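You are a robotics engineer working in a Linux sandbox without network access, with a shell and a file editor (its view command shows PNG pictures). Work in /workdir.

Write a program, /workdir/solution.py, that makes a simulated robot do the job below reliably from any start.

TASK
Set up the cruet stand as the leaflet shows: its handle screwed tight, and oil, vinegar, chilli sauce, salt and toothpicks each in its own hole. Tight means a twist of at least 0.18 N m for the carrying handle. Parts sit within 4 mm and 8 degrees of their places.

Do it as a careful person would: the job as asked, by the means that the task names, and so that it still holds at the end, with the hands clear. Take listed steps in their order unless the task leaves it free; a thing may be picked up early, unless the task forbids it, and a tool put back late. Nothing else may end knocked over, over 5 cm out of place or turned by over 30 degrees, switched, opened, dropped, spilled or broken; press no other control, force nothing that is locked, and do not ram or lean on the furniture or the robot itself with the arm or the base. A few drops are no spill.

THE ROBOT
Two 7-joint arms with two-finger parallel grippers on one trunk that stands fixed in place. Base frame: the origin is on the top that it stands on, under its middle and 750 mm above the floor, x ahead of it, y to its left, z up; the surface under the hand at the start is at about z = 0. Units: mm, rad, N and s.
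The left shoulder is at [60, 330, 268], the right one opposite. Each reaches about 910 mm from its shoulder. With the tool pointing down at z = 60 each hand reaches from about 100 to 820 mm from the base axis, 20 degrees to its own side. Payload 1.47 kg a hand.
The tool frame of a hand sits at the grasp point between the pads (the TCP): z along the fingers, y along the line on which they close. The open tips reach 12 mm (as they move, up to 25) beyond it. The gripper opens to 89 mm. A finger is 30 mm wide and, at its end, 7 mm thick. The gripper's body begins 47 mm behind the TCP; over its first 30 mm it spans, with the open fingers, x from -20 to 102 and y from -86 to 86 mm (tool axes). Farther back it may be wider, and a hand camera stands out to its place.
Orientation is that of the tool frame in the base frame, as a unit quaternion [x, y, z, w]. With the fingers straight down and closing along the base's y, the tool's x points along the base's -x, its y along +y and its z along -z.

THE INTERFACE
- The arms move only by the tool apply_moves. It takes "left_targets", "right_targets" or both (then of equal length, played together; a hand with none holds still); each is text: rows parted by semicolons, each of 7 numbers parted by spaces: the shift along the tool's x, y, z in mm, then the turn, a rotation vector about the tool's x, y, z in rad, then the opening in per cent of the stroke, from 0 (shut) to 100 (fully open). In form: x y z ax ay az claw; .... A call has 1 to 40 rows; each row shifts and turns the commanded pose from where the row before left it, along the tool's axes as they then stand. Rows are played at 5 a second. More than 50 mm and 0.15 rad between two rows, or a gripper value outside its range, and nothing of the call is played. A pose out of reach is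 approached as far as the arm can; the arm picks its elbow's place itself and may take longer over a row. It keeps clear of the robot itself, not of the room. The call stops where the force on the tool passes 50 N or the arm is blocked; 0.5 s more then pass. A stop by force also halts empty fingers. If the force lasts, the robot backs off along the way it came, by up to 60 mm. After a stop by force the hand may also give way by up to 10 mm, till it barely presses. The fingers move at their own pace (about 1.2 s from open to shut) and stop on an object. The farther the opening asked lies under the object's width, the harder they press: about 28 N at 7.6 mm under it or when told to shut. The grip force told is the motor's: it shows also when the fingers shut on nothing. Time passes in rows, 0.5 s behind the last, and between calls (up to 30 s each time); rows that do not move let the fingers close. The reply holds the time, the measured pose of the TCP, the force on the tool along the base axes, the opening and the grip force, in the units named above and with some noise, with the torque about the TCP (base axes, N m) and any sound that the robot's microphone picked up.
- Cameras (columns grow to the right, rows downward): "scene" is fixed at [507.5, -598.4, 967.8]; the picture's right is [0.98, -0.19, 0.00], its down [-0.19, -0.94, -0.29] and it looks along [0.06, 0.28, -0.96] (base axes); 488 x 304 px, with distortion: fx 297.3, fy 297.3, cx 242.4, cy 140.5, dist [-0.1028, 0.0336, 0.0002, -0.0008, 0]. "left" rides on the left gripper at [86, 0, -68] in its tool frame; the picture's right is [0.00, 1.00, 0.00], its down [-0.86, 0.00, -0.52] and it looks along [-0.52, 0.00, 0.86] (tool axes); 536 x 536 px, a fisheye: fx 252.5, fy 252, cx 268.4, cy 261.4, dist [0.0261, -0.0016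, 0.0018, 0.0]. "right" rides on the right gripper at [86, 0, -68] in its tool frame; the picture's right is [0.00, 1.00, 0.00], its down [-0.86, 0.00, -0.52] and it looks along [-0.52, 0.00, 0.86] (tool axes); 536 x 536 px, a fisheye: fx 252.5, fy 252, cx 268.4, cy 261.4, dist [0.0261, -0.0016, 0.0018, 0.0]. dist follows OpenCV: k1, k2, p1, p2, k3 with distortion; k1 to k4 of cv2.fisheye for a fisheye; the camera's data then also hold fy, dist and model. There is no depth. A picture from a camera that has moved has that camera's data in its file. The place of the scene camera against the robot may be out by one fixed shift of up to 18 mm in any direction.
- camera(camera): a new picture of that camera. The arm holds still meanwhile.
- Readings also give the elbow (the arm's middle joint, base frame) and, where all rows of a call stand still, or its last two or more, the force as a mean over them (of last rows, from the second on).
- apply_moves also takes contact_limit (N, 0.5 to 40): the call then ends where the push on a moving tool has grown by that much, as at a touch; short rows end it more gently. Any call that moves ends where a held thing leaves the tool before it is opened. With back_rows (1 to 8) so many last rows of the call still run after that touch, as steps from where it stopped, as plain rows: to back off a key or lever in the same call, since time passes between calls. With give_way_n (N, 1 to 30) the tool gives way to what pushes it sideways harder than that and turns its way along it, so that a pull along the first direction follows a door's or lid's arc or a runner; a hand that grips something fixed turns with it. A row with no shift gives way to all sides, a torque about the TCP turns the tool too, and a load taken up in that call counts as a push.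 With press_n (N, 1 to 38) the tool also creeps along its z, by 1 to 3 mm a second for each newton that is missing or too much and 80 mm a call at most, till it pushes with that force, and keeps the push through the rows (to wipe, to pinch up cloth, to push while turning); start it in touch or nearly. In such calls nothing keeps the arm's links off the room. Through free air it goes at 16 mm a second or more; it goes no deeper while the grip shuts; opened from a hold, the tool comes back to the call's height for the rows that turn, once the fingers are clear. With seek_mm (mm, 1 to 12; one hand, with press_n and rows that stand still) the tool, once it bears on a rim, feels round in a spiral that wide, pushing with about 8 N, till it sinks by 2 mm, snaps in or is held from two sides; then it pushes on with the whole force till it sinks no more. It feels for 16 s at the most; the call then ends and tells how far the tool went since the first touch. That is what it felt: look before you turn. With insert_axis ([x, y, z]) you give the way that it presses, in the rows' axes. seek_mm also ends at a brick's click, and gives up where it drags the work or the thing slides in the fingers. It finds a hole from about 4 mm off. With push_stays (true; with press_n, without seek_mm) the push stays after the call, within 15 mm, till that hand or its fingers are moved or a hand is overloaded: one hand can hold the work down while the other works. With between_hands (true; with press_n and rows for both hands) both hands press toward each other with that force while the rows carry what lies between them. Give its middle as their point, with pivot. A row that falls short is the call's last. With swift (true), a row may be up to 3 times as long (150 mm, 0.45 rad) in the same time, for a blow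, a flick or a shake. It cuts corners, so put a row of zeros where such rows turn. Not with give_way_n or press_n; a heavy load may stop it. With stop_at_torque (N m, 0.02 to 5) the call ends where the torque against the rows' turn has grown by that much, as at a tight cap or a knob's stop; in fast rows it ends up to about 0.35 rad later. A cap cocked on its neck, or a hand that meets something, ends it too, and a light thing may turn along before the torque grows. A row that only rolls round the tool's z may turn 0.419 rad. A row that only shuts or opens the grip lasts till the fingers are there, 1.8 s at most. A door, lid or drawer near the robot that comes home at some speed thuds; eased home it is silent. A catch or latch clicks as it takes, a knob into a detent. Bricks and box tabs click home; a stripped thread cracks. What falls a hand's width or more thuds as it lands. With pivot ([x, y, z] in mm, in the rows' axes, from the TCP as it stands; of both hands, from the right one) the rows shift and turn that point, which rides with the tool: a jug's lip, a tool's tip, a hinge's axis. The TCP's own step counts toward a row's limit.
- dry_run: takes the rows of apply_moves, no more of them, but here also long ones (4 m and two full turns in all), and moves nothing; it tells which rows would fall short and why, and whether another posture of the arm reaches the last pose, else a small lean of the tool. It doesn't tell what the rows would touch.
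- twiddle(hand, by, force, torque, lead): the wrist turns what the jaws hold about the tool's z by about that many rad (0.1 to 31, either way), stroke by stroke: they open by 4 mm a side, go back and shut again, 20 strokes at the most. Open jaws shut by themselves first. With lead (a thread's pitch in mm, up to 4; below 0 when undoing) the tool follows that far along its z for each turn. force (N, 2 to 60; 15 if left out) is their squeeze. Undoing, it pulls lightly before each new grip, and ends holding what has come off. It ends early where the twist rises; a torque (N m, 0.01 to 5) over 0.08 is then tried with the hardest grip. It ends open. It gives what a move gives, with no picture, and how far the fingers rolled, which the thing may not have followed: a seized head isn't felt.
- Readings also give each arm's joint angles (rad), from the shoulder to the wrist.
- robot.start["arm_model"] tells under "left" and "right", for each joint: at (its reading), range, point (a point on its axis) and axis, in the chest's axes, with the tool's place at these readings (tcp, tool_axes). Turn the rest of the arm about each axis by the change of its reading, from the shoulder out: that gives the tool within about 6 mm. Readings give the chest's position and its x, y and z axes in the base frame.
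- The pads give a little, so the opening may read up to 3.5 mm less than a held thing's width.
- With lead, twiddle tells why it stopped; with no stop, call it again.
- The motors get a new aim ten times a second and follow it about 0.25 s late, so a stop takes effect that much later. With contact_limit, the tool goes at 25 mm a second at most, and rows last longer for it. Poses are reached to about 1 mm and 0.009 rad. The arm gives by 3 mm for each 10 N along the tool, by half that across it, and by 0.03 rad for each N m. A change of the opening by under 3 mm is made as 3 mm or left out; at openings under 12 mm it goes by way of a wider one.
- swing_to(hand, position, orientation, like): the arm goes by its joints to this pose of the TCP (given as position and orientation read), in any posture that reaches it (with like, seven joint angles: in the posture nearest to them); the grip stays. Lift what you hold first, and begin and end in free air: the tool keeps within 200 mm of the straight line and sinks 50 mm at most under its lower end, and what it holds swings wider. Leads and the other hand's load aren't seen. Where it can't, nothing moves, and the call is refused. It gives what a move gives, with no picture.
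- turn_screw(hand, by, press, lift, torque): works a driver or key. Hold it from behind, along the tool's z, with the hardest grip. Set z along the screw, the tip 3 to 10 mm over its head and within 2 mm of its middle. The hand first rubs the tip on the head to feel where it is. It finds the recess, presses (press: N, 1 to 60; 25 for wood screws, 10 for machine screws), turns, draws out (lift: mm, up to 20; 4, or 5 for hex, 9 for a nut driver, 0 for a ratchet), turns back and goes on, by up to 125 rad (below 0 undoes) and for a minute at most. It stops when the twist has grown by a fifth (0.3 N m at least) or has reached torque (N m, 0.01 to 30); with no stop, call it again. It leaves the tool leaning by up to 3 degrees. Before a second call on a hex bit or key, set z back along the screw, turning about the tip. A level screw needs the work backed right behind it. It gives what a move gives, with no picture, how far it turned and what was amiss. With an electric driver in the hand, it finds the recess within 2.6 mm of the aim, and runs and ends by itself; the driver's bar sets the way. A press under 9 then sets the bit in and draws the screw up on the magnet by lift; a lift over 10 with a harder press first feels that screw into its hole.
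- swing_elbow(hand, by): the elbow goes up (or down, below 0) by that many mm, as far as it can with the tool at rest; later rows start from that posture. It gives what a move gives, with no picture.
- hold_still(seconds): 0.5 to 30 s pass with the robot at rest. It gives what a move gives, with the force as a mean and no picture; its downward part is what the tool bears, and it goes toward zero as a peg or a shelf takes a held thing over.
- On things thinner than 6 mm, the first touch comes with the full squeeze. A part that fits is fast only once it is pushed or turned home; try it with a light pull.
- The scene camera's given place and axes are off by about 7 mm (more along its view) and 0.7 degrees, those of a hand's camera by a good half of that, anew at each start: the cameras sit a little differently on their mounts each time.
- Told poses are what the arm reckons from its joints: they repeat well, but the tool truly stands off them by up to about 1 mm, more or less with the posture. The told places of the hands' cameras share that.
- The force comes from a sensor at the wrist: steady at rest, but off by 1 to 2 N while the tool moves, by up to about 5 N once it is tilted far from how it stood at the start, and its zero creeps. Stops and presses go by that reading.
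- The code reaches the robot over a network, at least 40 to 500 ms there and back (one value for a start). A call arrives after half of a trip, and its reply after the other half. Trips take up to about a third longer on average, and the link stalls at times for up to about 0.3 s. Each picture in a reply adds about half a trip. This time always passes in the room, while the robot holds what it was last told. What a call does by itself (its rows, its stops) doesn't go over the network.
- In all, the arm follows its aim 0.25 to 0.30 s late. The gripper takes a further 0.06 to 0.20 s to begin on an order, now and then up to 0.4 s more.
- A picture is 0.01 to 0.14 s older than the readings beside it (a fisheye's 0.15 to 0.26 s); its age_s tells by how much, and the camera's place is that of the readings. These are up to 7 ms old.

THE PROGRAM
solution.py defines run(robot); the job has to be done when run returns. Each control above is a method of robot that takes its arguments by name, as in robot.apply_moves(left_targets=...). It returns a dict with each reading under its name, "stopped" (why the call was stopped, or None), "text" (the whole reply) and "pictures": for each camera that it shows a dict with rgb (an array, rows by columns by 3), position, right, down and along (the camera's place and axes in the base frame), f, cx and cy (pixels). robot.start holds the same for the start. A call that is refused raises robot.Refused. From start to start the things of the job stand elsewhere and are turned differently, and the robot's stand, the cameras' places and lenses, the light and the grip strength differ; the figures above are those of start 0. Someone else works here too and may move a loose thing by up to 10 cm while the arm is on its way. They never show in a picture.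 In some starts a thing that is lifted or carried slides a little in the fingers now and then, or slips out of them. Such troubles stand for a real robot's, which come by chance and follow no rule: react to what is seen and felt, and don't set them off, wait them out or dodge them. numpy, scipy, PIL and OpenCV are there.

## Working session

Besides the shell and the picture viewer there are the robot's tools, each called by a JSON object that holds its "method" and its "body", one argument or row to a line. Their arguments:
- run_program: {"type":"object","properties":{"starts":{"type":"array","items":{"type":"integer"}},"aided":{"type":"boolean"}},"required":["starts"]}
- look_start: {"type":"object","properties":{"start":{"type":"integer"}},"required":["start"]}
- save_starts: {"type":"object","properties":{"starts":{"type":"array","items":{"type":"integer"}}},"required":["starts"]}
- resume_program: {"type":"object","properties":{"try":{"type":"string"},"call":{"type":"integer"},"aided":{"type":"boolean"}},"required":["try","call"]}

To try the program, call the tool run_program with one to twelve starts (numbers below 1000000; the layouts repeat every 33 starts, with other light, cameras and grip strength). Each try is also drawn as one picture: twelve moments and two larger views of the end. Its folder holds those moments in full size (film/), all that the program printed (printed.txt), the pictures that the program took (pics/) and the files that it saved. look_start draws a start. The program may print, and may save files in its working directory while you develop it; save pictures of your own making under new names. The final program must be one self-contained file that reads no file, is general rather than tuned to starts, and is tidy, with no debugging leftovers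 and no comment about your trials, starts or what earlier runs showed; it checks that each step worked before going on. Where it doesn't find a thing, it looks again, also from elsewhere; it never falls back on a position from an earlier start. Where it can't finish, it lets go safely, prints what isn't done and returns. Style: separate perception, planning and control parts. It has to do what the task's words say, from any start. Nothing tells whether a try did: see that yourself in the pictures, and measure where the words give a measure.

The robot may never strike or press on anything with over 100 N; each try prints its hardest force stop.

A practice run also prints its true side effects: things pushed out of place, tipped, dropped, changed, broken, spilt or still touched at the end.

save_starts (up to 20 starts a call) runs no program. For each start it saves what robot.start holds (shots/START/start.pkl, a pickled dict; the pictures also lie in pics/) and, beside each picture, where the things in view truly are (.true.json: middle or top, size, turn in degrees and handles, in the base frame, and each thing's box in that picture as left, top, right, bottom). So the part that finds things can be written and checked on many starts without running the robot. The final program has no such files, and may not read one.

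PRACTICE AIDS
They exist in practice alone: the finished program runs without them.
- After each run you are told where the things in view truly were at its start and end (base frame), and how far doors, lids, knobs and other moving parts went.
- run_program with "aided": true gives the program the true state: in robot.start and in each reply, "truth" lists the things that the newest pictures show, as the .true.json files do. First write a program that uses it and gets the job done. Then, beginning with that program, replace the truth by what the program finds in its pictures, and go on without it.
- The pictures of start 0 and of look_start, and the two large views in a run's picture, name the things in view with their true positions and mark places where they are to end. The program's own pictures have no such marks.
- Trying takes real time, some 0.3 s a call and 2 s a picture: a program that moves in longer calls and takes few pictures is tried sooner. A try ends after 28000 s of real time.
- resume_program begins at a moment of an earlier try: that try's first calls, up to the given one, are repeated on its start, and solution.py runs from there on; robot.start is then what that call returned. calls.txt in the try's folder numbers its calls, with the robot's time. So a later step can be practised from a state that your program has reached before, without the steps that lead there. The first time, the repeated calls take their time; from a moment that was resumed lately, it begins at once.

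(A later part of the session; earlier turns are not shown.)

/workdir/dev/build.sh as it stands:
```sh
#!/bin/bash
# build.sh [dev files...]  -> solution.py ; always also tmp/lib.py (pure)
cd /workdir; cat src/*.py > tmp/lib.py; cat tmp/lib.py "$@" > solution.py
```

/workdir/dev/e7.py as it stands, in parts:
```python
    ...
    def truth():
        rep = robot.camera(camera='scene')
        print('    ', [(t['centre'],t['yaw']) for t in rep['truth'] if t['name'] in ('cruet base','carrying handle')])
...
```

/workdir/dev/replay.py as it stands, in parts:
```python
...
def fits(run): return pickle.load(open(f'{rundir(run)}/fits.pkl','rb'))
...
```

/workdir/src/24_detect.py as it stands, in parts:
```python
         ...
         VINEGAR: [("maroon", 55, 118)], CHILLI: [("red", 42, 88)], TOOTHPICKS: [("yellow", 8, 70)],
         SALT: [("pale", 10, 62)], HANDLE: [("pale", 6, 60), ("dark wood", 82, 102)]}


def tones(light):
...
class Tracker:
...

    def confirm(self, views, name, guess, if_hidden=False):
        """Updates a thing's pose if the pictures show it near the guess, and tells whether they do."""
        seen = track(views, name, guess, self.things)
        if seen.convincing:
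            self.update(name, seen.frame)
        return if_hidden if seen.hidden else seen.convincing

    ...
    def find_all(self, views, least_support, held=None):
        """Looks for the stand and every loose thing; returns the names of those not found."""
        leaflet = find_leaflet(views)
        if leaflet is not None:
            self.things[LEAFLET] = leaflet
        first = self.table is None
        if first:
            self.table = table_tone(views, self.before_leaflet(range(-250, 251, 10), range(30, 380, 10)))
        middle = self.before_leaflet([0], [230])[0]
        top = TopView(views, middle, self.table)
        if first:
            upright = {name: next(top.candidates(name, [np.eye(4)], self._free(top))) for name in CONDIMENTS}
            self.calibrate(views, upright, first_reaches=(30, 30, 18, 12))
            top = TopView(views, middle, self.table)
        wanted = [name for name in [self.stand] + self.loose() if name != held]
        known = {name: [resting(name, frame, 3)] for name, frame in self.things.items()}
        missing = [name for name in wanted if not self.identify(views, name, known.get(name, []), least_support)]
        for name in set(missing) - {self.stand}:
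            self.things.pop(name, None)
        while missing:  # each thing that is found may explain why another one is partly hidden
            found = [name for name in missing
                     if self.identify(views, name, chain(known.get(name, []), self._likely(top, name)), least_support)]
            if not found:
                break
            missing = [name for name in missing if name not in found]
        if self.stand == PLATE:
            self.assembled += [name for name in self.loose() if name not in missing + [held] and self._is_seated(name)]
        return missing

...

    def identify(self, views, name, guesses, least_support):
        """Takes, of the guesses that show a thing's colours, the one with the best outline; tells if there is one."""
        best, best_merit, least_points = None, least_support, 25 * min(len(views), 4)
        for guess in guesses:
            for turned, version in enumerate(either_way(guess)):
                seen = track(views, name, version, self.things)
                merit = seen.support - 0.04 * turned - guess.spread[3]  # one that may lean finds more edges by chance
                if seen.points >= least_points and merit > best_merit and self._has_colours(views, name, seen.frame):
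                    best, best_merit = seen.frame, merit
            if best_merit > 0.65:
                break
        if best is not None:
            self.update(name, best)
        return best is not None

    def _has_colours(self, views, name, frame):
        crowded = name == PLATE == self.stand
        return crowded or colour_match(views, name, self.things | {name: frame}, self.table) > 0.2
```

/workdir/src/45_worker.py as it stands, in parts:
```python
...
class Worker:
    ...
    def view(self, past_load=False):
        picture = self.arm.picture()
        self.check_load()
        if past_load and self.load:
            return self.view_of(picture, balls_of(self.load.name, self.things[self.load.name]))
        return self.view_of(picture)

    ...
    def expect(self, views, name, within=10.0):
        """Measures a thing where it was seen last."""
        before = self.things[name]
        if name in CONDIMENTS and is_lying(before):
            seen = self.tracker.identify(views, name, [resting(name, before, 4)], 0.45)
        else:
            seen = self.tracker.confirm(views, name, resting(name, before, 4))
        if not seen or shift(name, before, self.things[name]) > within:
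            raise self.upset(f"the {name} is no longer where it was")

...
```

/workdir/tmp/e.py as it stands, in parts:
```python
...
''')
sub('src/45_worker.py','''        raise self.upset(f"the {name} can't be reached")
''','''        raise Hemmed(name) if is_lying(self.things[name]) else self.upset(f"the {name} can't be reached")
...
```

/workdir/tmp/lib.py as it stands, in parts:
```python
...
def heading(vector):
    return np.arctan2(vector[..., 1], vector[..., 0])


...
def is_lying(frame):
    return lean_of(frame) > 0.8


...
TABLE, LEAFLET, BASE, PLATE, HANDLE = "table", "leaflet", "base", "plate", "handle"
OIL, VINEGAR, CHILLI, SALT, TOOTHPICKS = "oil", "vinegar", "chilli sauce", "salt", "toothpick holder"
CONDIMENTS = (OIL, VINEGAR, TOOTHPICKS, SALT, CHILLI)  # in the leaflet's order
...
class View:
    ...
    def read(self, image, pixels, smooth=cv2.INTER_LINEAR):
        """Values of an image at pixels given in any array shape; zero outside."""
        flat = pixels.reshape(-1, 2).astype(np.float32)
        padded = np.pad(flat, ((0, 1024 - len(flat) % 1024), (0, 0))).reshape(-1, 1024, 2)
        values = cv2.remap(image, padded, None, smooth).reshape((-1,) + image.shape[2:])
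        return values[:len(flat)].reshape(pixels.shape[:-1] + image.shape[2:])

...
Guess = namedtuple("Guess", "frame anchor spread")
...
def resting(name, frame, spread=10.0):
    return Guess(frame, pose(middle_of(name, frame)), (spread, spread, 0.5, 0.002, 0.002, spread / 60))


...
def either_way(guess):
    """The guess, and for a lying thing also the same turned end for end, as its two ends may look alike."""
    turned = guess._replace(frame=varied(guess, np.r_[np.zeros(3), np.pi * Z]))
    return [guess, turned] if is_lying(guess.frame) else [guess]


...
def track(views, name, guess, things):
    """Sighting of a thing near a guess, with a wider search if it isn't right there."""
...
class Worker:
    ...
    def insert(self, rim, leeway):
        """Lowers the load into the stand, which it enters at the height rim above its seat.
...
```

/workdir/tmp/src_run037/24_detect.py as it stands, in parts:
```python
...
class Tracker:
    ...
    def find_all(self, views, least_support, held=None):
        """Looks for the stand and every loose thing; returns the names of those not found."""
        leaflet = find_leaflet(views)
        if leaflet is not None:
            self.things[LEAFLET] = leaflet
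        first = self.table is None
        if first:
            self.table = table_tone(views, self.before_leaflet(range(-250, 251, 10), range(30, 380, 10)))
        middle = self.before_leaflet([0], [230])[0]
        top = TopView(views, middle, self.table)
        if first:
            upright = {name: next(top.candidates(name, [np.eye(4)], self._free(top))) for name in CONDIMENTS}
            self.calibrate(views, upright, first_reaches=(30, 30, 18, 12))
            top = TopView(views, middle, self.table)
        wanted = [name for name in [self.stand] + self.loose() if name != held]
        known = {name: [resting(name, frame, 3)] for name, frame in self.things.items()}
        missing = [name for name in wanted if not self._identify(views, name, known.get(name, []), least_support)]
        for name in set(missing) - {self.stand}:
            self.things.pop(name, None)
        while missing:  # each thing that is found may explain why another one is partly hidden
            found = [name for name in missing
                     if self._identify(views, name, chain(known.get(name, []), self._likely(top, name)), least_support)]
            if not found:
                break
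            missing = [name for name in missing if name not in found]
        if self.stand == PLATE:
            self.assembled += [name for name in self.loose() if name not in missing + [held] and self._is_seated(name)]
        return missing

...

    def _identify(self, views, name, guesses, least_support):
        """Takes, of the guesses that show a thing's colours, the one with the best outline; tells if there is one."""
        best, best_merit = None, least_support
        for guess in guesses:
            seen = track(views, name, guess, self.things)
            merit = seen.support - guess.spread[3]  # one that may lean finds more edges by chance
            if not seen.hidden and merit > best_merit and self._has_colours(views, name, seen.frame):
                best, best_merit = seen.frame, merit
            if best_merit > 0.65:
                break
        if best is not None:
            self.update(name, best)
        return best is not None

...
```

```bash
cd /workdir; grep -n -A8 "fit212 " runs/046_start23/log.txt | cut -c1-200; grep -n -A8 "fit220 " runs/046_start23/log.txt | cut -c1-200;  grep -n -A8 "fit214 " runs/046_start29/log.txt | cut -c1-200; grep -n -A28 "fit198 " runs/046_start29/log.txt | cut -c1-200; cat dev/replay.py
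```

```text
429: fit212 toothpick holder: [450.2 318.1  13.8] yaw -8.5 lean 90.0 moved [-0.2  0.9 -0.2] sup 0.95/95 err [ 0.7  0.4 -0.2] truetilt 90
430-     colour 0.18
431- fit213 toothpick holder: [525.1 306.8  14. ] yaw 171.2 lean 90.0 moved [-2.3  1.2  0. ] sup 0.63/100 err [-1.4  0.7 -0. ] truetilt 90
432-     colour 0.16
433-Setback: the toothpick holder is no longer where it was.
434- == survey
435- route 5.2s 2
436-  #350 701s swing  p [369.7, 450.1, 293.9] w 0.0/18 F [0.8, -0.6, 0.3] Tz -0.03 dq 0.04 q [-0.5 -0.4  0.1  2.2  0.   1.5 -1.8]  
437-  #351 702s swing  p [299.5, 441.9, 341.8] w 0.0/19 F [1.0, -0.4, 0.2] Tz -0.01 dq 0.01 q [-0.1 -0.7 -0.2  2.3 -0.1  1.6 -2. ]  
468: fit220 toothpick holder: [450.3 317.8  13.6] yaw -8.6 lean 90.0 moved [-0.1  0.9 -0.2] sup 0.92/95 err [ 0.8  0.  -0.3] truetilt 90
469-     colour 0.21
470- fit221 toothpick holder: [525.2 306.5  13.8] yaw 171.3 lean 90.0 moved [-2.2  1.3  0. ] sup 0.62/101 err [-1.3  0.4 -0.2] truetilt 90
471-  #375 770s apply {'contact_limit': 4} p [499.1, 319.9, 53.0] w 0.0/18 F [0.7, -0.6, 0.5] Tz -0.07  
472-  #376 771s apply {'press_n': 3, 'insert_axis': [-0.0003677657332279219, -0.6475515096883283, 0.7620215922457394]} p [499.1, 319.9, 49.2] w 0.0/18 F [0.9, -1.0, 2.3] Tz -0.09  
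473-  #377 774s apply {'press_n': 3, 'insert_axis': [-0.0003677657332279219, -0.6475515096883283, 0.7620215922457394]} p [500.9, 330.6, 49.1] w 0.0/18 F [0.7, -0.7, 1.2] Tz -0.05  
474-  #378 776s apply  p [500.4, 330.9, 58.7] w 0.0/18 F [0.7, -0.8, 0.4] Tz -0.09  
475-  #379 782s apply {'contact_limit': 10} p [500.4, 330.4, 180.9] w 0.0/18 F [0.5, -0.5, 0.5] Tz -0.07  
476- == survey
478: fit214 toothpick holder: [489.1 212.1  13.6] yaw 34.2 lean 89.8 moved [-0.4 -0.1  0. ] sup 0.79/91 err [ 1.3 -0.  -0.3] truetilt 90
479-     colour 0.17
480- fit215 toothpick holder: [552.6 255.   13.6] yaw -146.0 lean 89.8 moved [-1.4 -0.9  0. ] sup 0.40/98 err [ 0.3 -0.8 -0.3] truetilt 90
481- fit216 toothpick holder: [550.7 253.7  15. ] yaw -145.9 lean 89.9 moved [-0.7  0.4 -0. ] sup 0.60/98 err [-1.5 -2.1  1.1] truetilt 90
482-     colour 0.20
483-Setback: the toothpick holder is no longer where it was.
484- == survey
485- route 0.0s 1
486-  #360 764s swing  p [490.3, 336.1, 252.2] w 0.0/19 F [0.0, -0.3, -0.3] Tz -0.03 dq 0.05 q [ 1.   0.2 -1.1  1.8  0.   1.5 -0.4]  
398: fit198 toothpick holder: [480.5 224.7  13.4] yaw 33.8 lean 89.8 moved [-0.1 -0.5 -0. ] sup 0.73/93 err [ 1.9  0.4 -0.5] truetilt 90
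399-     colour 0.24
400- fit199 toothpick holder: [544.5 267.4  13.4] yaw -146.3 lean 89.8 moved [-0.9 -1.1  0. ] sup 0.32/99 err [ 1.1 -0.3 -0.5] truetilt 90
401- fit200 toothpick holder: [542.5 265.9  14.6] yaw -146.3 lean 90.0 moved [-0.7  1.  -0. ] sup 0.54/102 err [-0.9 -1.8  0.6] truetilt 90
402-  #305 609s apply {'contact_limit': 4} p [524.7, 245.2, 52.8] w 0.0/19 F [0.0, 0.2, -0.2] Tz -0.02  
403-  #306 611s apply {'press_n': 3, 'insert_axis': [0.0031268962056393013, 0.6497346436707844, 0.7601546654031125]} p [525.4, 245.2, 48.7] w 0.0/18 F [-1.6, 0.1, 4.9] Tz 0.0  
404-  #307 614s apply {'press_n': 3, 'insert_axis': [0.0006695346734020002, 0.6491708262757385, 0.760642353564273]} p [534.0, 232.5, 48.7] w 0.0/19 F [-0.1, -0.4, 3.2] Tz -0.08  
405-  #308 616s apply  p [533.0, 233.0, 57.1] w 0.0/18 F [-0.1, 0.1, -0.1] Tz -0.03  
406-  #309 622s apply {'contact_limit': 10} p [533.4, 233.2, 180.5] w 0.0/19 F [-0.1, 0.1, -0.3] Tz -0.02  
407- == survey
408- route 0.0s 1
409-  #310 624s swing  p [504.1, 340.9, 303.1] w 0.0/18 F [0.1, 0.1, -0.2] Tz -0.02 dq 0.09 q [ 0.8  0.2 -0.7  1.6 -0.2  1.7 -0.2]  
410-  #311 626s swing  p [432.9, 447.4, 351.7] w 0.0/19 F [-0.1, 0.0, -0.1] Tz -0.02 dq 0.03 q [ 0.7 -0.2 -0.8  1.8 -0.3  1.7 -1.3]  
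411-  #312 629s swing  p [356.3, 518.5, 332.5] w 0.0/19 F [0.1, 0.1, -0.2] Tz -0.02 dq 0.02 q [ 0.7 -0.7 -0.9  2.  -0.4  1.7 -2.3]  
412- route 0.0s 1
413-  #315 633s swing  p [466.1, 462.8, 376.0] w 0.0/19 F [0.1, 0.1, -0.3] Tz -0.03 dq 0.03 q [ 0.6 -0.1 -0.9  1.7  0.   1.6 -2.2]  
414-  #316 634s swing  p [608.4, 372.2, 332.4] w 0.0/19 F [-0.2, -0.1, -0.4] Tz -0.02 dq 0.08 q [ 0.5  0.4 -0.9  1.3  0.4  1.6 -2.1]  
415- route 0.0s 1
416-  #319 638s swing  p [705.6, 218.2, 334.7] w 0.0/18 F [-0.3, -0.2, -0.2] Tz 0.0 dq 0.05 q [ 0.6  0.5 -0.7  1.3  0.6  1.3 -1. ]  
417- route 0.0s 1
418-  #322 643s swing  p [678.8, 286.1, 334.6] w 0.0/19 F [0.0, -0.2, -0.2] Tz -0.02 dq 0.01 q [ 1.   0.4 -1.   1.6  0.2  1.   0.4]  
419- route 0.0s 1
420-  #325 648s swing  p [497.3, 583.1, 332.5] w 0.0/20 F [-0.1, -0.2, 0.0] Tz -0.02 dq 0.01 q [ 1.   0.3 -1.7  1.8  0.3  1.3 -0.4]  
421- fit201 plate: [436.  330.7  41.3] yaw 124.4 lean 0.1 moved [0.2 0.1 0.1] sup 0.78/1085 err [ 1.  -0.3 -0.7] truetilt 0
422- fit202 chilli sauce: [275.2 513.3  -0.1] yaw 0.1 lean 0.0 moved [0.  0.1 0.1] sup 0.72/340 err [ 1.2  0.3 -0.4] truetilt 0
423- fit203 toothpick holder: [485.9 217.8  13.5] yaw 34.5 lean 89.8 moved [ 0.9 -0.3  0.1] sup 0.74/277 err [ 2.   0.9 -0.4] truetilt 90
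424-     colour 0.33
425- fit204 toothpick holder: [547.4 259.6  13.5] yaw -145.9 lean 89.8 moved [-1.9 -2.4  0.2] sup 0.66/271 err [-0.9 -1.2 -0.3] truetilt 90
426- fit205 salt: [128.1 440.3  -0.1] yaw 0.6 lean 0.3 moved [0.3 0.1 0.1] sup 0.84/238 err [0.2 0.5 0.8] truetilt 0
import sys;sys.path[:0]=['/workdir/dev','/workdir/tmp']
import lib;from lib import *
import pickle,glob
np.set_printoptions(precision=2,suppress=True,linewidth=200)
def rundir(n): return glob.glob(f'/workdir/runs/{int(n):03d}_*')[0] if str(n).isdigit() else n
def vdata(run,n): return pickle.load(open(f'{rundir(run)}/view{n:03d}.pkl','rb'))
def view(run,n,mount=None):
    d=vdata(run,n);p=dict(d['pic']);p['rgb']=cv2.imdecode(p['rgb'],1);v=View(p,d['balls'],d['mount'] if mount is None else mount);v.rgb=p['rgb'];v.truth=d['truth'];return v
def fits(run): return pickle.load(open(f'{rundir(run)}/fits.pkl','rb'))
def overlay(v,things,names,z=2,g=.75):
    im=cv2.resize(np.uint8(255*(v.rgb[:,:,::-1]/255)**g),None,fx=z,fy=z,interpolation=cv2.INTER_CUBIC)
    for n in names:
        l,a=visible_outline(v,n,things)
        if not len(l): continue
        px,nn=edge_normals(v,transform(things[n],l),a@things[n][:3,:3].T);o=edge_offsets(v,px,nn,2,length(transform(things[n],l)-v.eye))
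        for p,k in zip(px,o): cv2.circle(im,tuple(np.int32(((p+.5)*z-.5)*8)),10,(0,255,0) if abs(k)<1 else (255,0,255),-1,cv2.LINE_AA,3)
    return im
def show_fit(run,i,z=2):
    f=fits(run)[i];th=f['things']|{n:r[0] for n,r in f['res'].items()}
    return [overlay(view(run,n,vdata(run,n)['mount']@f['mount']),th,list(f['res']),z) for n in f['views']]
if __name__=='__main__':
    ims=[im for i in sys.argv[2:] for im in show_fit(sys.argv[1],int(i))]
    ims=[im[:860,40:-40] for im in ims]
    cv2.imwrite('tmp/m.png',np.hstack(ims))
```

```bash
cd /workdir; python - <<'E'
p='src/24_detect.py'
s=open(p).read()
s=s.replace("self.identify(","self._identify(").replace("def identify(","def _identify(")
old=s[s.index("    def confirm(self"):s.index("        if seen.convincing:\n            self.update")]
new='''    def confirm(self, views, name, *guesses, if_hidden=False):
        """Updates a thing's pose if the pictures show it near a guess, and tells whether they do."""
        seen, *rivals = [track(views, name, guess, self.things) for guess in guesses]
        for rival in rivals:
            if rival.convincing and rival.support > seen.support + RIVAL_HANDICAP:
                seen = rival
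'''
s=s.replace(old,new)
old=s[s.index("        best, best_merit, least_points"):s.index("            if best_merit > 0.65:")]
new='''        best, best_merit = None, least_support
        for guess in guesses:
            for turned, version in enumerate(either_way(guess)):
                seen = track(views, name, version, self.things)
                leeway = guess.spread[3]  # one that may lean finds more edges by chance
                merit = seen.support - leeway - turned * RIVAL_HANDICAP
                if seen.points >= 100 and merit > best_merit and self._has_colours(views, name, seen.frame):
                    best, best_merit = seen.frame, merit
'''
s=s.replace(old,new)
s=s.replace('''           SALT: [("pale", 10, 62)], HANDLE: [("pale", 6, 60), ("dark wood", 82, 102)]}
''','''           SALT: [("pale", 10, 62)], HANDLE: [("pale", 6, 60), ("dark wood", 82, 102)]}
RIVAL_HANDICAP = 0.04  # by so much an outline has to match better to displace the one that was expected
''')
open(p,'w').write(s)
p='src/45_worker.py'
s=open(p).read()
old=s[s.index("        if name in CONDIMENTS and is_lying(before):"):s.index("        if not seen or shift")]
s=s.replace(old,"        seen = self.tracker.confirm(views, name, *either_way(resting(name, before, 4)))\n")
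open(p,'w').write(s)
E
dev/build.sh; awk 'length>120' src/*.py; grep -n "confirm(" src/*.py
cat > dev/chkhandle.py <<'E'
from replay import *
import os
rows=[]
for run in sorted(glob.glob('/workdir/runs/0[34]*'))[::2]:
    if not os.path.exists(run+'/fits.pkl'): continue
    try: F=fits(run)
    except Exception: continue
    k=0
    for f in F:
        if len(f['views'])==1 and list(f['guesses'])==[HANDLE] and not f['a']:
            g=Guess(*f['guesses'][HANDLE])
            if is_lying(g.frame) and g.spread[0]==4:
                v=[view(run,f['views'][0])]
                a,b=[track(v,HANDLE,x,f['things']) for x in either_way(g)]
                print(run[-12:],f"{a.support:.2f}/{a.points:.0f} turned {b.support:.2f}/{b.points:.0f}", '!!!' if b.convincing and b.support>a.support-.1 else '');k+=1
                if k==2: break
E
timeout 500 python dev/chkhandle.py | tail -70 | paste - - 
```

```text
src/24_detect.py:148:    def confirm(self, views, name, *guesses, if_hidden=False):
src/45_worker.py:149:        seen = self.tracker.confirm(views, name, *either_way(resting(name, before, 4)))
src/45_worker.py:158:            if not self.tracker.confirm([view], held, pinched(self.things[held], self.arm.tool), if_hidden=True):
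src/45_worker.py:171:            if self.tracker.confirm(views, PLATE, resting(PLATE, self.things[PLATE], 4)) \Traceback (most recent call last):
  File "/workdir/dev/chkhandle.py", line 14, in <module>
    a,b=[track(v,HANDLE,x,f['things']) for x in either_way(g)]
         ~~~~~^^^^^^^^^^^^^^^^^^^^^^^^
  File "/workdir/tmp/lib.py", line 670, in track
    near = fit(views, {name: guess}, things)[0][name]
           ~~~^^^^^^^^^^^^^^^^^^^^^^^^^^^^^^
  File "/workdir/tmp/lib.py", line 625, in fit
    outlines = [(view, index, *visible_outline(view, name, things | frames))
                               ~~~~~~~~~~~~~~~^^^^^^^^^^^^^^^^^^^^^^^^^^^^^
  File "/workdir/tmp/lib.py", line 572, in visible_outline
    keep = ~end_on & in_sight(view, transform(things[name], local), things)
                     ~~~~~~~~^^^^^^^^^^^^^^^^^^^^^^^^^^^^^^^^^^^^^^^^^^^^^^
  File "/workdir/tmp/lib.py", line 562, in in_sight
    hidden |= np.any(SHAPES[name].distance(transform(inverse(frame), rays), reach=0.0) < -0.3, axis=1)
                     ~~~~~~^^^^^^
KeyError: 'toothpicks'
```

```bash
cd /workdir; sed -i "s#runs/0\[34\]\*'))\[::2\]#runs/0[34]*'))[::-2][:40]#; s#    k=0#    k=0\n    if any('toothpicks' in f['things'] for f in F[:20]): continue#" dev/chkhandle.py; timeout 500 python dev/chkhandle.py | tail -70 | paste - - 
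```

```text
/046_start40 0.73/114 turned 0.37/126 	/046_start40 0.72/118 turned 0.39/129 
/046_start23 0.69/114 turned 0.52/107 	/046_start23 0.68/118 turned 0.35/125 
/045_start29 0.70/111 turned 0.49/111 	/045_start29 0.16/112 turned 0.12/112 
/045_start23 0.68/114 turned 0.36/119 	/045_start23 0.64/120 turned 0.34/125 
s/044_start5 0.68/112 turned 0.34/116 	s/044_start5 0.70/113 turned 0.26/122 
/044_start20 0.73/131 turned 0.48/124 	/044_start20 0.75/137 turned 0.65/122 
s/043_start8 0.69/125 turned 0.50/121 	s/043_start8 0.57/118 turned 0.48/108 !!!
s/043_start2 0.73/135 turned 0.56/117 	s/043_start2 0.71/126 turned 0.59/111 
/043_start14 0.89/140 turned 0.70/124 	/043_start14 0.67/90 turned 0.46/78 
s/042_start7 0.71/114 turned 0.36/125 	s/042_start7 0.79/120 turned 0.32/132 
/042_start16 0.70/141 turned 0.54/122 	/042_start16 0.70/129 turned 0.45/116 
/042_start10 0.73/114 turned 0.43/104 	/042_start10 0.07/118 turned 0.14/121 
036_start133 0.75/131 turned 0.41/123 	036_start133 0.71/131 turned 0.60/120 
035_start275 0.67/114 turned 0.33/118 	035_start275 0.68/120 turned 0.42/125 
035_start209 0.69/118 turned 0.38/119 	035_start209 0.74/120 turned 0.41/123 
```

```bash
cd /workdir; python - <<'E'
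p='src/45_worker.py'
s=open(p).read()
old="        seen = self.tracker.confirm(views, name, *either_way(resting(name, before, 4)))\n"
new='''        guess = resting(name, before, 4)
        seen = self.tracker.confirm(views, name, *(either_way(guess) if name in (SALT, TOOTHPICKS) else [guess]))
'''
assert old in s
s=s.replace(old,new)
open(p,'w').write(s)
E
cat > dev/chkends.py <<'E'
from replay import *
import os
for run in sorted(glob.glob('/workdir/runs/0[34]*'))[::-1]:
    if not os.path.exists(run+'/fits.pkl'): continue
    try: F=fits(run)
    except Exception: continue
    if any('toothpicks' in f['things'] for f in F[:20]): continue
    done=set()
    for f in F:
        n=list(f['guesses'])[0]
        if len(f['views'])==1 and n in (SALT,TOOTHPICKS) and not f['a'] and f['views'][0] not in done:
            g=Guess(*f['guesses'][n])
            if is_lying(g.frame) and g.spread[0]==4:
                done.add(f['views'][0])
                v=[view(run,f['views'][0])];t=v[0].truth.get(n)
                a,b=[track(v,n,x,f['things']) for x in either_way(g)]
                right=np.cos(heading(a.frame[:3,2])-np.radians(t['yaw']))>0 if t else None
                if not right: a,b=b,a
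                print(run[-11:],n[:4],f"{a.support:.2f}/{a.points:.0f} vs {b.support:.2f}/{b.points:.0f}", 'was' if right else 'NOT','!!!' if b.convincing and b.support>a.support-.04 else '')
E
dev/build.sh; awk 'length>120' src/*.py; timeout 550 python dev/chkends.py | paste - - -
```

```text
046_start40 toot 0.81/96 vs 0.56/104 was 	046_start40 toot 0.79/96 vs 0.49/104 was 	046_start40 toot 0.78/96 vs 0.56/104 was 
046_start40 toot 0.83/95 vs 0.62/104 was 	046_start40 toot 0.82/93 vs 0.64/101 was 	046_start40 toot 0.88/96 vs 0.75/104 was 
046_start40 toot 0.92/116 vs 0.74/100 was 	046_start40 toot 0.95/84 vs 0.59/75 was 	046_start40 toot 0.97/75 vs 0.61/75 was 
046_start29 toot 0.54/102 vs 0.73/93 NOT !!!	046_start29 toot 0.44/100 vs 0.73/93 NOT !!!	046_start29 toot 0.79/91 vs 0.60/98 was 
046_start29 toot 0.57/98 vs 0.77/91 NOT !!!	046_start29 toot 0.75/92 vs 0.60/98 was 	046_start29 toot 0.73/93 vs 0.60/100 was 
046_start29 toot 0.76/93 vs 0.59/101 was 	046_start23 toot 0.63/100 vs 0.95/95 NOT !!!	046_start23 toot 0.62/101 vs 0.92/95 NOT !!!
046_start23 toot 0.67/101 vs 0.88/94 NOT !!!	046_start23 toot 0.72/100 vs 0.93/94 NOT !!!	046_start23 toot 0.59/101 vs 0.89/94 NOT !!!
046_start23 toot 0.77/103 vs 0.93/94 NOT !!!	046_start23 toot 0.62/99 vs 0.87/94 NOT !!!	046_start23 toot 0.70/98 vs 0.95/91 NOT !!!
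046_start23 toot 0.70/98 vs 0.93/91 NOT !!!	046_start13 toot 0.66/99 vs 0.92/93 NOT !!!	046_start13 toot 0.45/100 vs 0.81/93 NOT !!!
046_start13 toot 0.42/100 vs 0.63/93 NOT !!!	046_start13 toot 0.82/103 vs 0.95/93 NOT !!!	046_start13 toot 0.78/98 vs 0.92/90 NOT !!!
046_start13 toot 0.73/98 vs 0.94/90 NOT !!!	046_start13 toot 0.76/98 vs 0.93/90 NOT !!!	046_start13 toot 0.75/100 vs 0.90/102 NOT !!!
046_start13 toot 0.86/97 vs 0.89/114 NOT !!!	045_start29 toot 0.55/102 vs 0.76/93 NOT !!!	045_start29 toot 0.71/93 vs 0.51/102 was 
045_start29 toot 0.55/102 vs 0.70/93 NOT !!!	045_start29 toot 0.61/98 vs 0.74/91 NOT !!!	045_start29 toot 0.67/100 vs 0.85/102 NOT !!!
045_start29 toot 0.76/98 vs 0.89/114 NOT !!!	045_start29 salt 0.57/95 vs 0.55/100 NOT !!!	045_start29 salt 0.60/100 vs 0.70/90 was !!!
045_start29 salt 0.50/100 vs 0.69/90 was !!!	045_start29 salt 0.45/100 vs 0.68/92 was !!!	045_start29 salt 0.60/98 vs 0.68/91 was !!!
045_start29 salt 0.79/103 vs 0.64/97 NOT 	045_start29 salt 0.54/78 vs 0.88/75 was !!!	045_start29 salt 0.60/82 vs 0.95/80 was !!!
045_start26 toot 0.54/89 vs 0.68/94 NOT !!!	045_start26 toot 0.46/90 vs 0.75/93 NOT !!!	045_start26 toot 0.73/94 vs 0.53/86 was 
045_start26 toot 0.48/91 vs 0.72/95 NOT !!!	045_start26 toot 0.71/94 vs 0.43/91 was 	045_start26 toot 0.77/101 vs 0.92/114 NOT !!!
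045_start26 toot 0.73/95 vs 0.87/114 NOT !!!	045_start20 toot 0.82/93 vs 0.58/90 was 	045_start20 toot 0.81/93 vs 0.62/87 was 
045_start20 toot 0.94/102 vs 0.75/100 was 	045_start20 toot 0.94/114 vs 0.82/98 was 	/044_start5 toot 0.60/75 vs 0.95/79 NOT !!!
/044_start5 toot 0.61/75 vs 0.96/75 NOT !!!	/044_start5 toot 0.92/84 vs 0.53/85 was 	/044_start5 toot 0.95/75 vs 0.54/76 was 
/044_start5 salt 0.52/97 vs 0.82/100 NOT !!!	/044_start5 salt 0.83/99 vs 0.68/104 was 	/044_start5 salt 0.83/99 vs 0.58/90 was 
/044_start5 salt 0.62/107 vs 0.88/122 NOT !!!	/044_start5 salt 0.68/68 vs 0.90/90 NOT !!!	044_start23 toot 0.34/87 vs 0.45/92 NOT 
044_start20 toot 0.78/93 vs 0.59/98 was 	044_start20 toot 0.61/101 vs 0.84/92 NOT !!!	044_start20 toot 0.61/103 vs 0.83/93 NOT !!!
044_start20 toot 0.56/101 vs 0.79/92 NOT !!!	044_start20 toot 0.55/98 vs 0.84/91 NOT !!!	044_start20 toot 0.61/98 vs 0.84/90 NOT !!!
044_start14 toot 0.89/93 vs 0.76/102 was 	044_start14 toot 0.64/94 vs 0.75/101 was !!!	044_start14 toot 0.98/93 vs 0.77/102 was 
044_start14 toot 0.98/93 vs 0.78/103 was 	044_start14 toot 0.99/93 vs 0.76/103 was 	044_start14 toot 0.97/93 vs 0.78/103 was 
044_start14 toot 0.98/93 vs 0.78/103 was 	044_start14 toot 0.98/93 vs 0.79/102 was 	042_start13 salt 0.49/88 vs 0.81/79 was !!!
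042_start13 salt 0.47/91 vs 0.88/80 was !!!	042_start13 salt 0.90/49 vs 0.53/47 was 	042_start13 salt 0.88/75 vs 0.52/67 was 
38_start357 salt 0.60/90 vs 0.82/79 NOT !!!	38_start357 salt 0.49/93 vs 0.69/80 NOT !!!	38_start357 salt 0.50/82 vs 0.84/80 NOT !!!
38_start357 salt 0.51/78 vs 0.89/80 NOT !!!	38_start357 salt 0.62/79 vs 0.54/79 NOT 	38_start357 salt 0.54/79 vs 0.54/79 NOT !!!
38_start357 salt 0.82/80 vs 0.56/79 NOT 	38_start357 salt 0.86/90 vs 0.47/79 was 	38_start357 salt 0.82/90 vs 0.48/79 was 
38_start357 salt 0.82/90 vs 0.44/79 was 	38_start357 salt 0.57/80 vs 0.83/84 NOT !!!	
```

```bash
cd /workdir; for r in 13 40; do grep FINAL runs/046_start$r/log.txt | cut -c1-600; done; dev/build.sh dev/trace.py dev/hem.py; python -c "import solution"
```

```text
 FINAL {'base': ([392.0, -319.0, 37.0], 131.0, 0), 'plate': ([391.0, -319.0, 52.0], -50.0, 0), 'oil': ([377.0, -264.0, 77.0], -100.0, 0), 'vinegar': ([442.0, -343.0, 77.0], 42.0, 0), 'chilli sauce': ([364.0, -341.0, 62.0], 3.0, 0), 'salt': ([330.0, -297.0, 49.0], -3.0, 0), 'toothpick holder': ([404.0, -382.0, 52.0], 30.0, 0), 'handle': ([392.0, -319.0, 117.0], -94.0, 0), 'leaflet': ([311.0, -38.0, 133.0], 43.0, 0)}
 FINAL {'base': ([452.0, -296.0, 37.0], 75.0, 0), 'plate': ([452.0, -297.0, 52.0], -105.0, 0), 'oil': ([489.0, -253.0, 77.0], -36.0, 0), 'vinegar': ([461.0, -353.0, 77.0], 124.0, 0), 'chilli sauce': ([418.0, -289.0, 62.0], 108.0, 0), 'salt': ([437.0, -234.0, 49.0], -110.0, 0), 'toothpick holder': ([407.0, -343.0, 52.0], -138.0, 0), 'handle': ([452.0, -296.0, 117.0], -73.0, 0), 'leaflet': ([289.0, -87.0, 133.0], 41.0, 0)}
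```

{"method": "run_program", "body": {
  "starts": [23,29,26,5],
  "aided": true
}}

```text
start 23: the program ran to its end; ended at 40 s after 21 calls; force stops 0; side effects: none; picture: runs/047_start23/film.png
truly, at the start (base frame, mm): cruet base middle [477.0, 237.0, 37.0], turned -5.0 degrees; cruet plate middle [728.0, 259.0, 10.0], turned 129.0 degrees; olive oil cruet middle [250.0, 354.0, 63.0], turned 98.0 degrees; vinegar cruet middle [389.0, 395.0, 63.0], turned -4.0 degrees; chilli sauce cruet middle [313.0, 551.0, 48.0], turned 11.0 degrees; salt shaker middle [385.0, 572.0, 35.0], turned -127.0 degrees; toothpick holder middle [289.0, 427.0, 38.0], turned -60.0 degrees; carrying handle middle [484.0, 487.0, 14.0], turned 48.0 degrees; leaflet middle [280.0, 74.0, 133.0], turned 143.0 degrees
truly, at the end (base frame, mm): cruet base middle [477.0, 237.0, 37.0], turned -5.0 degrees; cruet plate middle [728.0, 259.0, 10.0], turned 129.0 degrees; olive oil cruet middle [250.0, 354.0, 63.0], turned 98.0 degrees; vinegar cruet middle [389.0, 395.0, 63.0], turned -4.0 degrees; chilli sauce cruet middle [313.0, 551.0, 48.0], turned 11.0 degrees; salt shaker middle [385.0, 572.0, 35.0], turned -127.0 degrees; toothpick holder middle [289.0, 427.0, 38.0], turned -60.0 degrees; carrying handle middle [484.0, 487.0, 14.0], turned 48.0 degrees
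~~~~~^^^^^^^^^^^^^^^^^^^^^^^^^^^^^^^^^^^^^^^^^^^^^^^^^^^^^^^^^^^^^^^^^^^^^^^^^^^^^^^^^
  File "solution.py", line 928, in _identify
    merit = seen.support - leeway - turned * RIVAL_HANDICAP
                                             ^^^^^^^^^^^^^^
NameError: name 'RIVAL_HANDICAP' is not defined

Traceback (most recent call last):
NameError: name 'RIVAL_HANDICAP' is not defined

start 29: the program ran to its end; ended at 36 s after 20 calls; force stops 0; side effects: none; picture: runs/047_start29/film.png
truly, at the start (base frame, mm): cruet base middle [431.0, 332.0, 37.0], turned -56.0 degrees; cruet plate middle [686.0, 299.0, 10.0], turned 44.0 degrees; olive oil cruet middle [451.0, 515.0, 63.0], turned 76.0 degrees; vinegar cruet middle [384.0, 672.0, 63.0], turned -2.0 degrees; chilli sauce cruet middle [274.0, 513.0, 48.0], turned -85.0 degrees; salt shaker middle [128.0, 440.0, 35.0], turned -67.0 degrees; toothpick holder middle [357.0, 518.0, 38.0], turned -58.0 degrees; carrying handle middle [587.0, 445.0, 14.0], turned 60.0 degrees; leaflet middle [333.0, 146.0, 133.0], turned 135.0 degrees
truly, at the end (base frame, mm): cruet base middle [431.0, 332.0, 37.0], turned -56.0 degrees; cruet plate middle [686.0, 299.0, 10.0], turned 44.0 degrees; olive oil cruet middle [451.0, 515.0, 63.0], turned 76.0 degrees; vinegar cruet middle [384.0, 672.0, 63.0], turned -2.0 degrees; chilli sauce cruet middle [274.0, 513.0, 48.0], turned -85.0 degrees; salt shaker middle [128.0, 440.0, 35.0], turned -67.0 degrees; toothpick holder middle [357.0, 518.0, 38.0], turned -58.0 degrees; carrying handle middle [587.0, 445.0, 14.0], turned 60.0 degrees
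~~~~~^^^^^^^^^^^^^^^^^^^^^^^^^^^^^^^^^^^^^^^^^^^^^^^^^^^^^^^^^^^^^^^^^^^^^^^^^^^^^^^^^
  File "solution.py", line 928, in _identify
    merit = seen.support - leeway - turned * RIVAL_HANDICAP
                                             ^^^^^^^^^^^^^^
NameError: name 'RIVAL_HANDICAP' is not defined

Traceback (most recent call last):
NameError: name 'RIVAL_HANDICAP' is not defined

start 26: the program ran to its end; ended at 36 s after 22 calls; force stops 0; side effects: none; picture: runs/047_start26/film.png
truly, at the start (base frame, mm): cruet base middle [453.0, -359.0, 37.0], turned 179.0 degrees; cruet plate middle [354.0, -525.0, 10.0], turned 135.0 degrees; olive oil cruet middle [520.0, -143.0, 63.0], turned 40.0 degrees; vinegar cruet middle [612.0, -449.0, 63.0], turned 143.0 degrees; chilli sauce cruet middle [717.0, -355.0, 48.0], turned -94.0 degrees; salt shaker middle [673.0, -274.0, 35.0], turned 84.0 degrees; toothpick holder middle [741.0, -235.0, 38.0], turned -52.0 degrees; carrying handle middle [634.0, -157.0, 14.0], turned -89.0 degrees; leaflet middle [289.0, -68.0, 133.0], turned 47.0 degrees
truly, at the end (base frame, mm): cruet base middle [453.0, -359.0, 37.0], turned 179.0 degrees; cruet plate middle [354.0, -525.0, 10.0], turned 135.0 degrees; olive oil cruet middle [520.0, -143.0, 63.0], turned 40.0 degrees; vinegar cruet middle [612.0, -449.0, 63.0], turned 143.0 degrees; chilli sauce cruet middle [717.0, -355.0, 48.0], turned -94.0 degrees; salt shaker middle [673.0, -274.0, 35.0], turned 84.0 degrees; toothpick holder middle [741.0, -235.0, 38.0], turned -52.0 degrees; carrying handle middle [634.0, -157.0, 14.0], turned -89.0 degrees
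~~~~~^^^^^^^^^^^^^^^^^^^^^^^^^^^^^^^^^^^^^^^^^^^^^^^^^^^^^^^^^^^^^^^^^^^^^^^^^^^^^^^^^
  File "solution.py", line 928, in _identify
    merit = seen.support - leeway - turned * RIVAL_HANDICAP
                                             ^^^^^^^^^^^^^^
NameError: name 'RIVAL_HANDICAP' is not defined

Traceback (most recent call last):
NameError: name 'RIVAL_HANDICAP' is not defined

start 5: the program ran to its end; ended at 27 s after 18 calls; force stops 0; side effects: none; picture: runs/047_start5/film.png
truly, at the start (base frame, mm): cruet base middle [484.0, -249.0, 37.0], turned -61.0 degrees; cruet plate middle [267.0, -414.0, 10.0], turned -129.0 degrees; olive oil cruet middle [755.0, -282.0, 63.0], turned -174.0 degrees; vinegar cruet middle [672.0, -232.0, 63.0], turned 174.0 degrees; chilli sauce cruet middle [633.0, -356.0, 48.0], turned 122.0 degrees; salt shaker middle [436.0, -429.0, 35.0], turned -118.0 degrees; toothpick holder middle [637.0, -153.0, 38.0], turned 157.0 degrees; carrying handle middle [586.0, -421.0, 14.0], turned -31.0 degrees; leaflet middle [256.0, -76.0, 133.0], turned 61.0 degrees
truly, at the end (base frame, mm): cruet base middle [484.0, -249.0, 37.0], turned -61.0 degrees; cruet plate middle [267.0, -414.0, 10.0], turned -129.0 degrees; olive oil cruet middle [755.0, -282.0, 63.0], turned -174.0 degrees; vinegar cruet middle [672.0, -232.0, 63.0], turned 174.0 degrees; chilli sauce cruet middle [633.0, -356.0, 48.0], turned 122.0 degrees; salt shaker middle [436.0, -429.0, 35.0], turned -118.0 degrees; toothpick holder middle [637.0, -153.0, 38.0], turned 157.0 degrees; carrying handle middle [586.0, -421.0, 14.0], turned -31.0 degrees
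~~~~~^^^^^^^^^^^^^^^^^^^^^^^^^^^^^^^^^^^^^^^^^^^^^^^^^^^^^^^^^^^^^^^^^^^^^^^^^^^^^^^^^
  File "solution.py", line 928, in _identify
    merit = seen.support - leeway - turned * RIVAL_HANDICAP
                                             ^^^^^^^^^^^^^^
NameError: name 'RIVAL_HANDICAP' is not defined

Traceback (most recent call last):
NameError: name 'RIVAL_HANDICAP' is not defined
```

```bash
cd /workdir; grep -n 'SALT: \[("pale"' src/24_detect.py; python - <<'E'
p='src/24_detect.py'
L=open(p).read().split('\n')
i=[k for k,l in enumerate(L) if 'SALT: [("pale"' in l][0]
L.insert(i+1,"RIVAL_HANDICAP = 0.04  # by so much an outline has to match better to displace the one that was expected")
open(p,'w').write('\n'.join(L))
E
sed -n 1,16p src/24_detect.py
cat > dev/undef.py <<'E'
import dis,builtins,sys,types
sys.path.insert(0,'/workdir/tmp');import lib
code=compile(open('/workdir/tmp/lib.py').read(),'lib','exec');used=set()
def walk(c):
    for i in dis.get_instructions(c):
        if i.opname=='LOAD_GLOBAL':
            if not hasattr(lib,i.argval) and not hasattr(builtins,i.argval): print('UNDEFINED',i.argval,c.co_name)
        if i.opname in('LOAD_GLOBAL','LOAD_NAME','LOAD_ATTR','LOAD_METHOD'): used.add(i.argval)
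    for k in c.co_consts:
        if isinstance(k,types.CodeType): walk(k)
walk(code)
print('unused:',[n for n in vars(lib) if n not in used and not n.startswith('__')],[f'{c.__name__}.{n}' for c in vars(lib).values() if isinstance(c,type) and c.__module__=='lib' for n in vars(c) if n not in used and not n.startswith('_')])
E
dev/build.sh dev/trace.py dev/hem.py; python dev/undef.py; awk 'length>120' src/*.py;  timeout 250 python dev/refind.py runs/042_start13 319 | tail -3 | cut -c1-200
```

```text
11:         SALT: [("pale", 10, 62)], HANDLE: [("pale", 6, 60), ("dark wood", 82, 102)]}


# Colours as (hue, blueness, brightness), each taken against the table's: mean and spread.
COLOURS = {"table": ((-0.02, 0.0, 0.0), (0.14, 0.4, 0.9)), "light wood": ((-0.22, 0.15, 0.7), (0.09, 0.25, 0.55)),
           "dark wood": ((0.35, 0.5, -1.1), (0.17, 0.25, 0.9)), "pale": ((-0.06, 0.72, 0.2), (0.14, 0.27, 1.0)),
           "green": ((-1.45, -1.0, -1.4), (0.45, 0.7, 0.7)), "maroon": ((1.35, 1.25, -1.9), (0.5, 0.65, 0.7)),
           "red": ((1.8, 0.25, -1.6), (0.6, 0.38, 0.6)), "yellow": ((-0.75, -1.35, -0.9), (0.35, 0.6, 0.7))}
# The colour of each thing; of a round one between two heights.
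PAINT = {BASE: [("dark wood", 0, 0)], PLATE: [("light wood", 0, 0)], OIL: [("green", 55, 118)],
         VINEGAR: [("maroon", 55, 118)], CHILLI: [("red", 42, 88)], TOOTHPICKS: [("yellow", 8, 70)],
         SALT: [("pale", 10, 62)], HANDLE: [("pale", 6, 60), ("dark wood", 82, 102)]}
RIVAL_HANDICAP = 0.04  # by so much an outline has to match better to displace the one that was expected


def tones(light):
    red, green, blue = np.moveaxis(np.log(light + 0.004), -1, 0)
unused: ['run'] []
salt   from [538.87 -14.56  17.17] lean 90 -> [535.36 -13.03  16.97] lean 90 sup 0.78/493 col 0.86 true [536.0, -13.0, 17.0] 90
vinegar   from [ 442.23 -149.74   62.65] lean 0 -> [ 443.86 -149.73   62.52] lean 0 sup 0.90/587 col 0.86 true [444.0, -149.0, 63.0] 0
[] 12.12516450881958
```

{"method": "run_program", "body": {
  "starts": [23,29,26,5],
  "aided": true
}}

```text
start 23: the program ran to its end; ended at 1536 s after 722 calls; force stops 0; side effects: none; picture: runs/048_start23/film.png
truly, at the start (base frame, mm): cruet base middle [477.0, 237.0, 37.0], turned -5.0 degrees; cruet plate middle [728.0, 259.0, 10.0], turned 129.0 degrees; olive oil cruet middle [250.0, 354.0, 63.0], turned 98.0 degrees; vinegar cruet middle [389.0, 395.0, 63.0], turned -4.0 degrees; chilli sauce cruet middle [313.0, 551.0, 48.0], turned 11.0 degrees; salt shaker middle [385.0, 572.0, 35.0], turned -127.0 degrees; toothpick holder middle [289.0, 427.0, 38.0], turned -60.0 degrees; carrying handle middle [484.0, 487.0, 14.0], turned 48.0 degrees; leaflet middle [280.0, 74.0, 133.0], turned 143.0 degrees
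truly, at the end (base frame, mm): cruet base middle [480.0, 238.0, 37.0], turned -3.0 degrees; cruet plate middle [480.0, 238.0, 52.0], turned 177.0 degrees; olive oil cruet middle [530.0, 212.0, 77.0], turned 35.0 degrees; vinegar cruet middle [426.0, 217.0, 77.0], turned 38.0 degrees; chilli sauce cruet middle [482.0, 274.0, 62.0], turned 67.0 degrees; salt shaker middle [538.0, 268.0, 49.0], turned 71.0 degrees; toothpick holder middle [426.0, 274.0, 52.0], turned 76.0 degrees; carrying handle middle [480.0, 238.0, 117.0], turned 10.0 degrees; leaflet middle [280.0, 74.0, 133.0], turned 143.0 degrees
ound it.
Setback: the toothpick holder had to be laid in the open first.
HEM salt [-20. -76.  17.] wall at [-20. -60.  -0.]
Setback: hemmed on purpose.
Setback: the salt lies where the fingers can't get round it.
Setback: the salt lies where the fingers can't get round it.
Setback: the salt lies where the fingers can't get round it.
All parts are in their places. The handle is tight, at 0.24 N m.

start 29: the program ran to its end; ended at 1379 s after 633 calls; force stops 0; side effects: none; picture: runs/048_start29/film.png
truly, at the start (base frame, mm): cruet base middle [431.0, 332.0, 37.0], turned -56.0 degrees; cruet plate middle [686.0, 299.0, 10.0], turned 44.0 degrees; olive oil cruet middle [451.0, 515.0, 63.0], turned 76.0 degrees; vinegar cruet middle [384.0, 672.0, 63.0], turned -2.0 degrees; chilli sauce cruet middle [274.0, 513.0, 48.0], turned -85.0 degrees; salt shaker middle [128.0, 440.0, 35.0], turned -67.0 degrees; toothpick holder middle [357.0, 518.0, 38.0], turned -58.0 degrees; carrying handle middle [587.0, 445.0, 14.0], turned 60.0 degrees; leaflet middle [333.0, 146.0, 133.0], turned 135.0 degrees
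truly, at the end (base frame, mm): cruet base middle [433.0, 331.0, 37.0], turned -49.0 degrees; cruet plate middle [432.0, 332.0, 52.0], turned -49.0 degrees; olive oil cruet middle [417.0, 385.0, 77.0], turned 137.0 degrees; vinegar cruet middle [483.0, 307.0, 77.0], turned -65.0 degrees; chilli sauce cruet middle [405.0, 308.0, 62.0], turned 119.0 degrees; salt shaker middle [373.0, 352.0, 49.0], turned 122.0 degrees; toothpick holder middle [445.0, 268.0, 52.0], turned 166.0 degrees; carrying handle middle [433.0, 331.0, 117.0], turned -79.0 degrees; leaflet middle [333.0, 146.0, 133.0], turned 135.0 degrees
thpick holder lies where the fingers can't get round it.
Setback: the toothpick holder lies where the fingers can't get round it.
Setback: the toothpick holder lies where the fingers can't get round it.
Setback: the toothpick holder lies where the fingers can't get round it.
Setback: the chilli sauce can't be put down as it is held.
All parts are in their places. The handle is tight, at 0.27 N m.

start 26: the program ran to its end; ended at 2907 s after 1248 calls; force stops 0; side effects: cr chilli on the floor; picture: runs/048_start26/film.png
truly, at the start (base frame, mm): cruet base middle [453.0, -359.0, 37.0], turned 179.0 degrees; cruet plate middle [354.0, -525.0, 10.0], turned 135.0 degrees; olive oil cruet middle [520.0, -143.0, 63.0], turned 40.0 degrees; vinegar cruet middle [612.0, -449.0, 63.0], turned 143.0 degrees; chilli sauce cruet middle [717.0, -355.0, 48.0], turned -94.0 degrees; salt shaker middle [673.0, -274.0, 35.0], turned 84.0 degrees; toothpick holder middle [741.0, -235.0, 38.0], turned -52.0 degrees; carrying handle middle [634.0, -157.0, 14.0], turned -89.0 degrees; leaflet middle [289.0, -68.0, 133.0], turned 47.0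 degrees
truly, at the end (base frame, mm): cruet base middle [453.0, -358.0, 37.0], turned 178.0 degrees; cruet plate middle [454.0, -357.0, 52.0], turned 178.0 degrees; olive oil cruet middle [503.0, -383.0, 77.0], turned -37.0 degrees; vinegar cruet middle [400.0, -380.0, 77.0], turned 168.0 degrees; chilli sauce cruet middle [902.0, -491.0, -734.0], turned -136.0 degrees; salt shaker middle [511.0, -326.0, 49.0], turned 51.0 degrees; toothpick holder middle [399.0, -324.0, 52.0], turned -88.0 degrees; carrying handle middle [453.0, -358.0, 117.0], turned -143.0 degrees; leaflet middle [289.0, -68.0, 133.0], turned 47.0 degrees
i sauce is nowhere to be seen.
Setback: the chilli sauce is nowhere to be seen.
Setback: the chilli sauce is nowhere to be seen.
Setback: the chilli sauce is nowhere to be seen.
Setback: the chilli sauce is nowhere to be seen.
Setback: the chilli sauce is nowhere to be seen.
Setback: the chilli sauce is nowhere to be seen.
Giving up: the chilli sauce is nowhere to be seen.
Not done: chilli sauce.

start 5: the program ran to its end; ended at 954 s after 532 calls; force stops 0; side effects: none; picture: runs/048_start5/film.png
truly, at the start (base frame, mm): cruet base middle [484.0, -249.0, 37.0], turned -61.0 degrees; cruet plate middle [267.0, -414.0, 10.0], turned -129.0 degrees; olive oil cruet middle [755.0, -282.0, 63.0], turned -174.0 degrees; vinegar cruet middle [672.0, -232.0, 63.0], turned 174.0 degrees; chilli sauce cruet middle [633.0, -356.0, 48.0], turned 122.0 degrees; salt shaker middle [436.0, -429.0, 35.0], turned -118.0 degrees; toothpick holder middle [637.0, -153.0, 38.0], turned 157.0 degrees; carrying handle middle [586.0, -421.0, 14.0], turned -31.0 degrees; leaflet middle [256.0, -76.0, 133.0], turned 61.0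 degrees
truly, at the end (base frame, mm): cruet base middle [482.0, -252.0, 37.0], turned -61.0 degrees; cruet plate middle [482.0, -252.0, 52.0], turned -61.0 degrees; olive oil cruet middle [478.0, -197.0, 77.0], turned 110.0 degrees; vinegar cruet middle [529.0, -285.0, 77.0], turned 127.0 degrees; chilli sauce cruet middle [451.0, -270.0, 62.0], turned 63.0 degrees; salt shaker middle [427.0, -219.0, 49.0], turned -148.0 degrees; toothpick holder middle [482.0, -316.0, 52.0], turned 139.0 degrees; carrying handle middle [482.0, -252.0, 117.0], turned -86.0 degrees; leaflet middle [256.0, -76.0, 133.0], turned 61.0 degrees
Setback: the handle is not in the fingers.
Setback: the vinegar is not in the fingers.
Setback: the toothpick holder is not in the fingers.
Setback: the toothpick holder lies where the fingers can't get round it.
Setback: the toothpick holder had to be laid in the open first.
Setback: the chilli sauce has slid in the fingers.
All parts are in their places. The handle is tight, at 0.28 N m.
```

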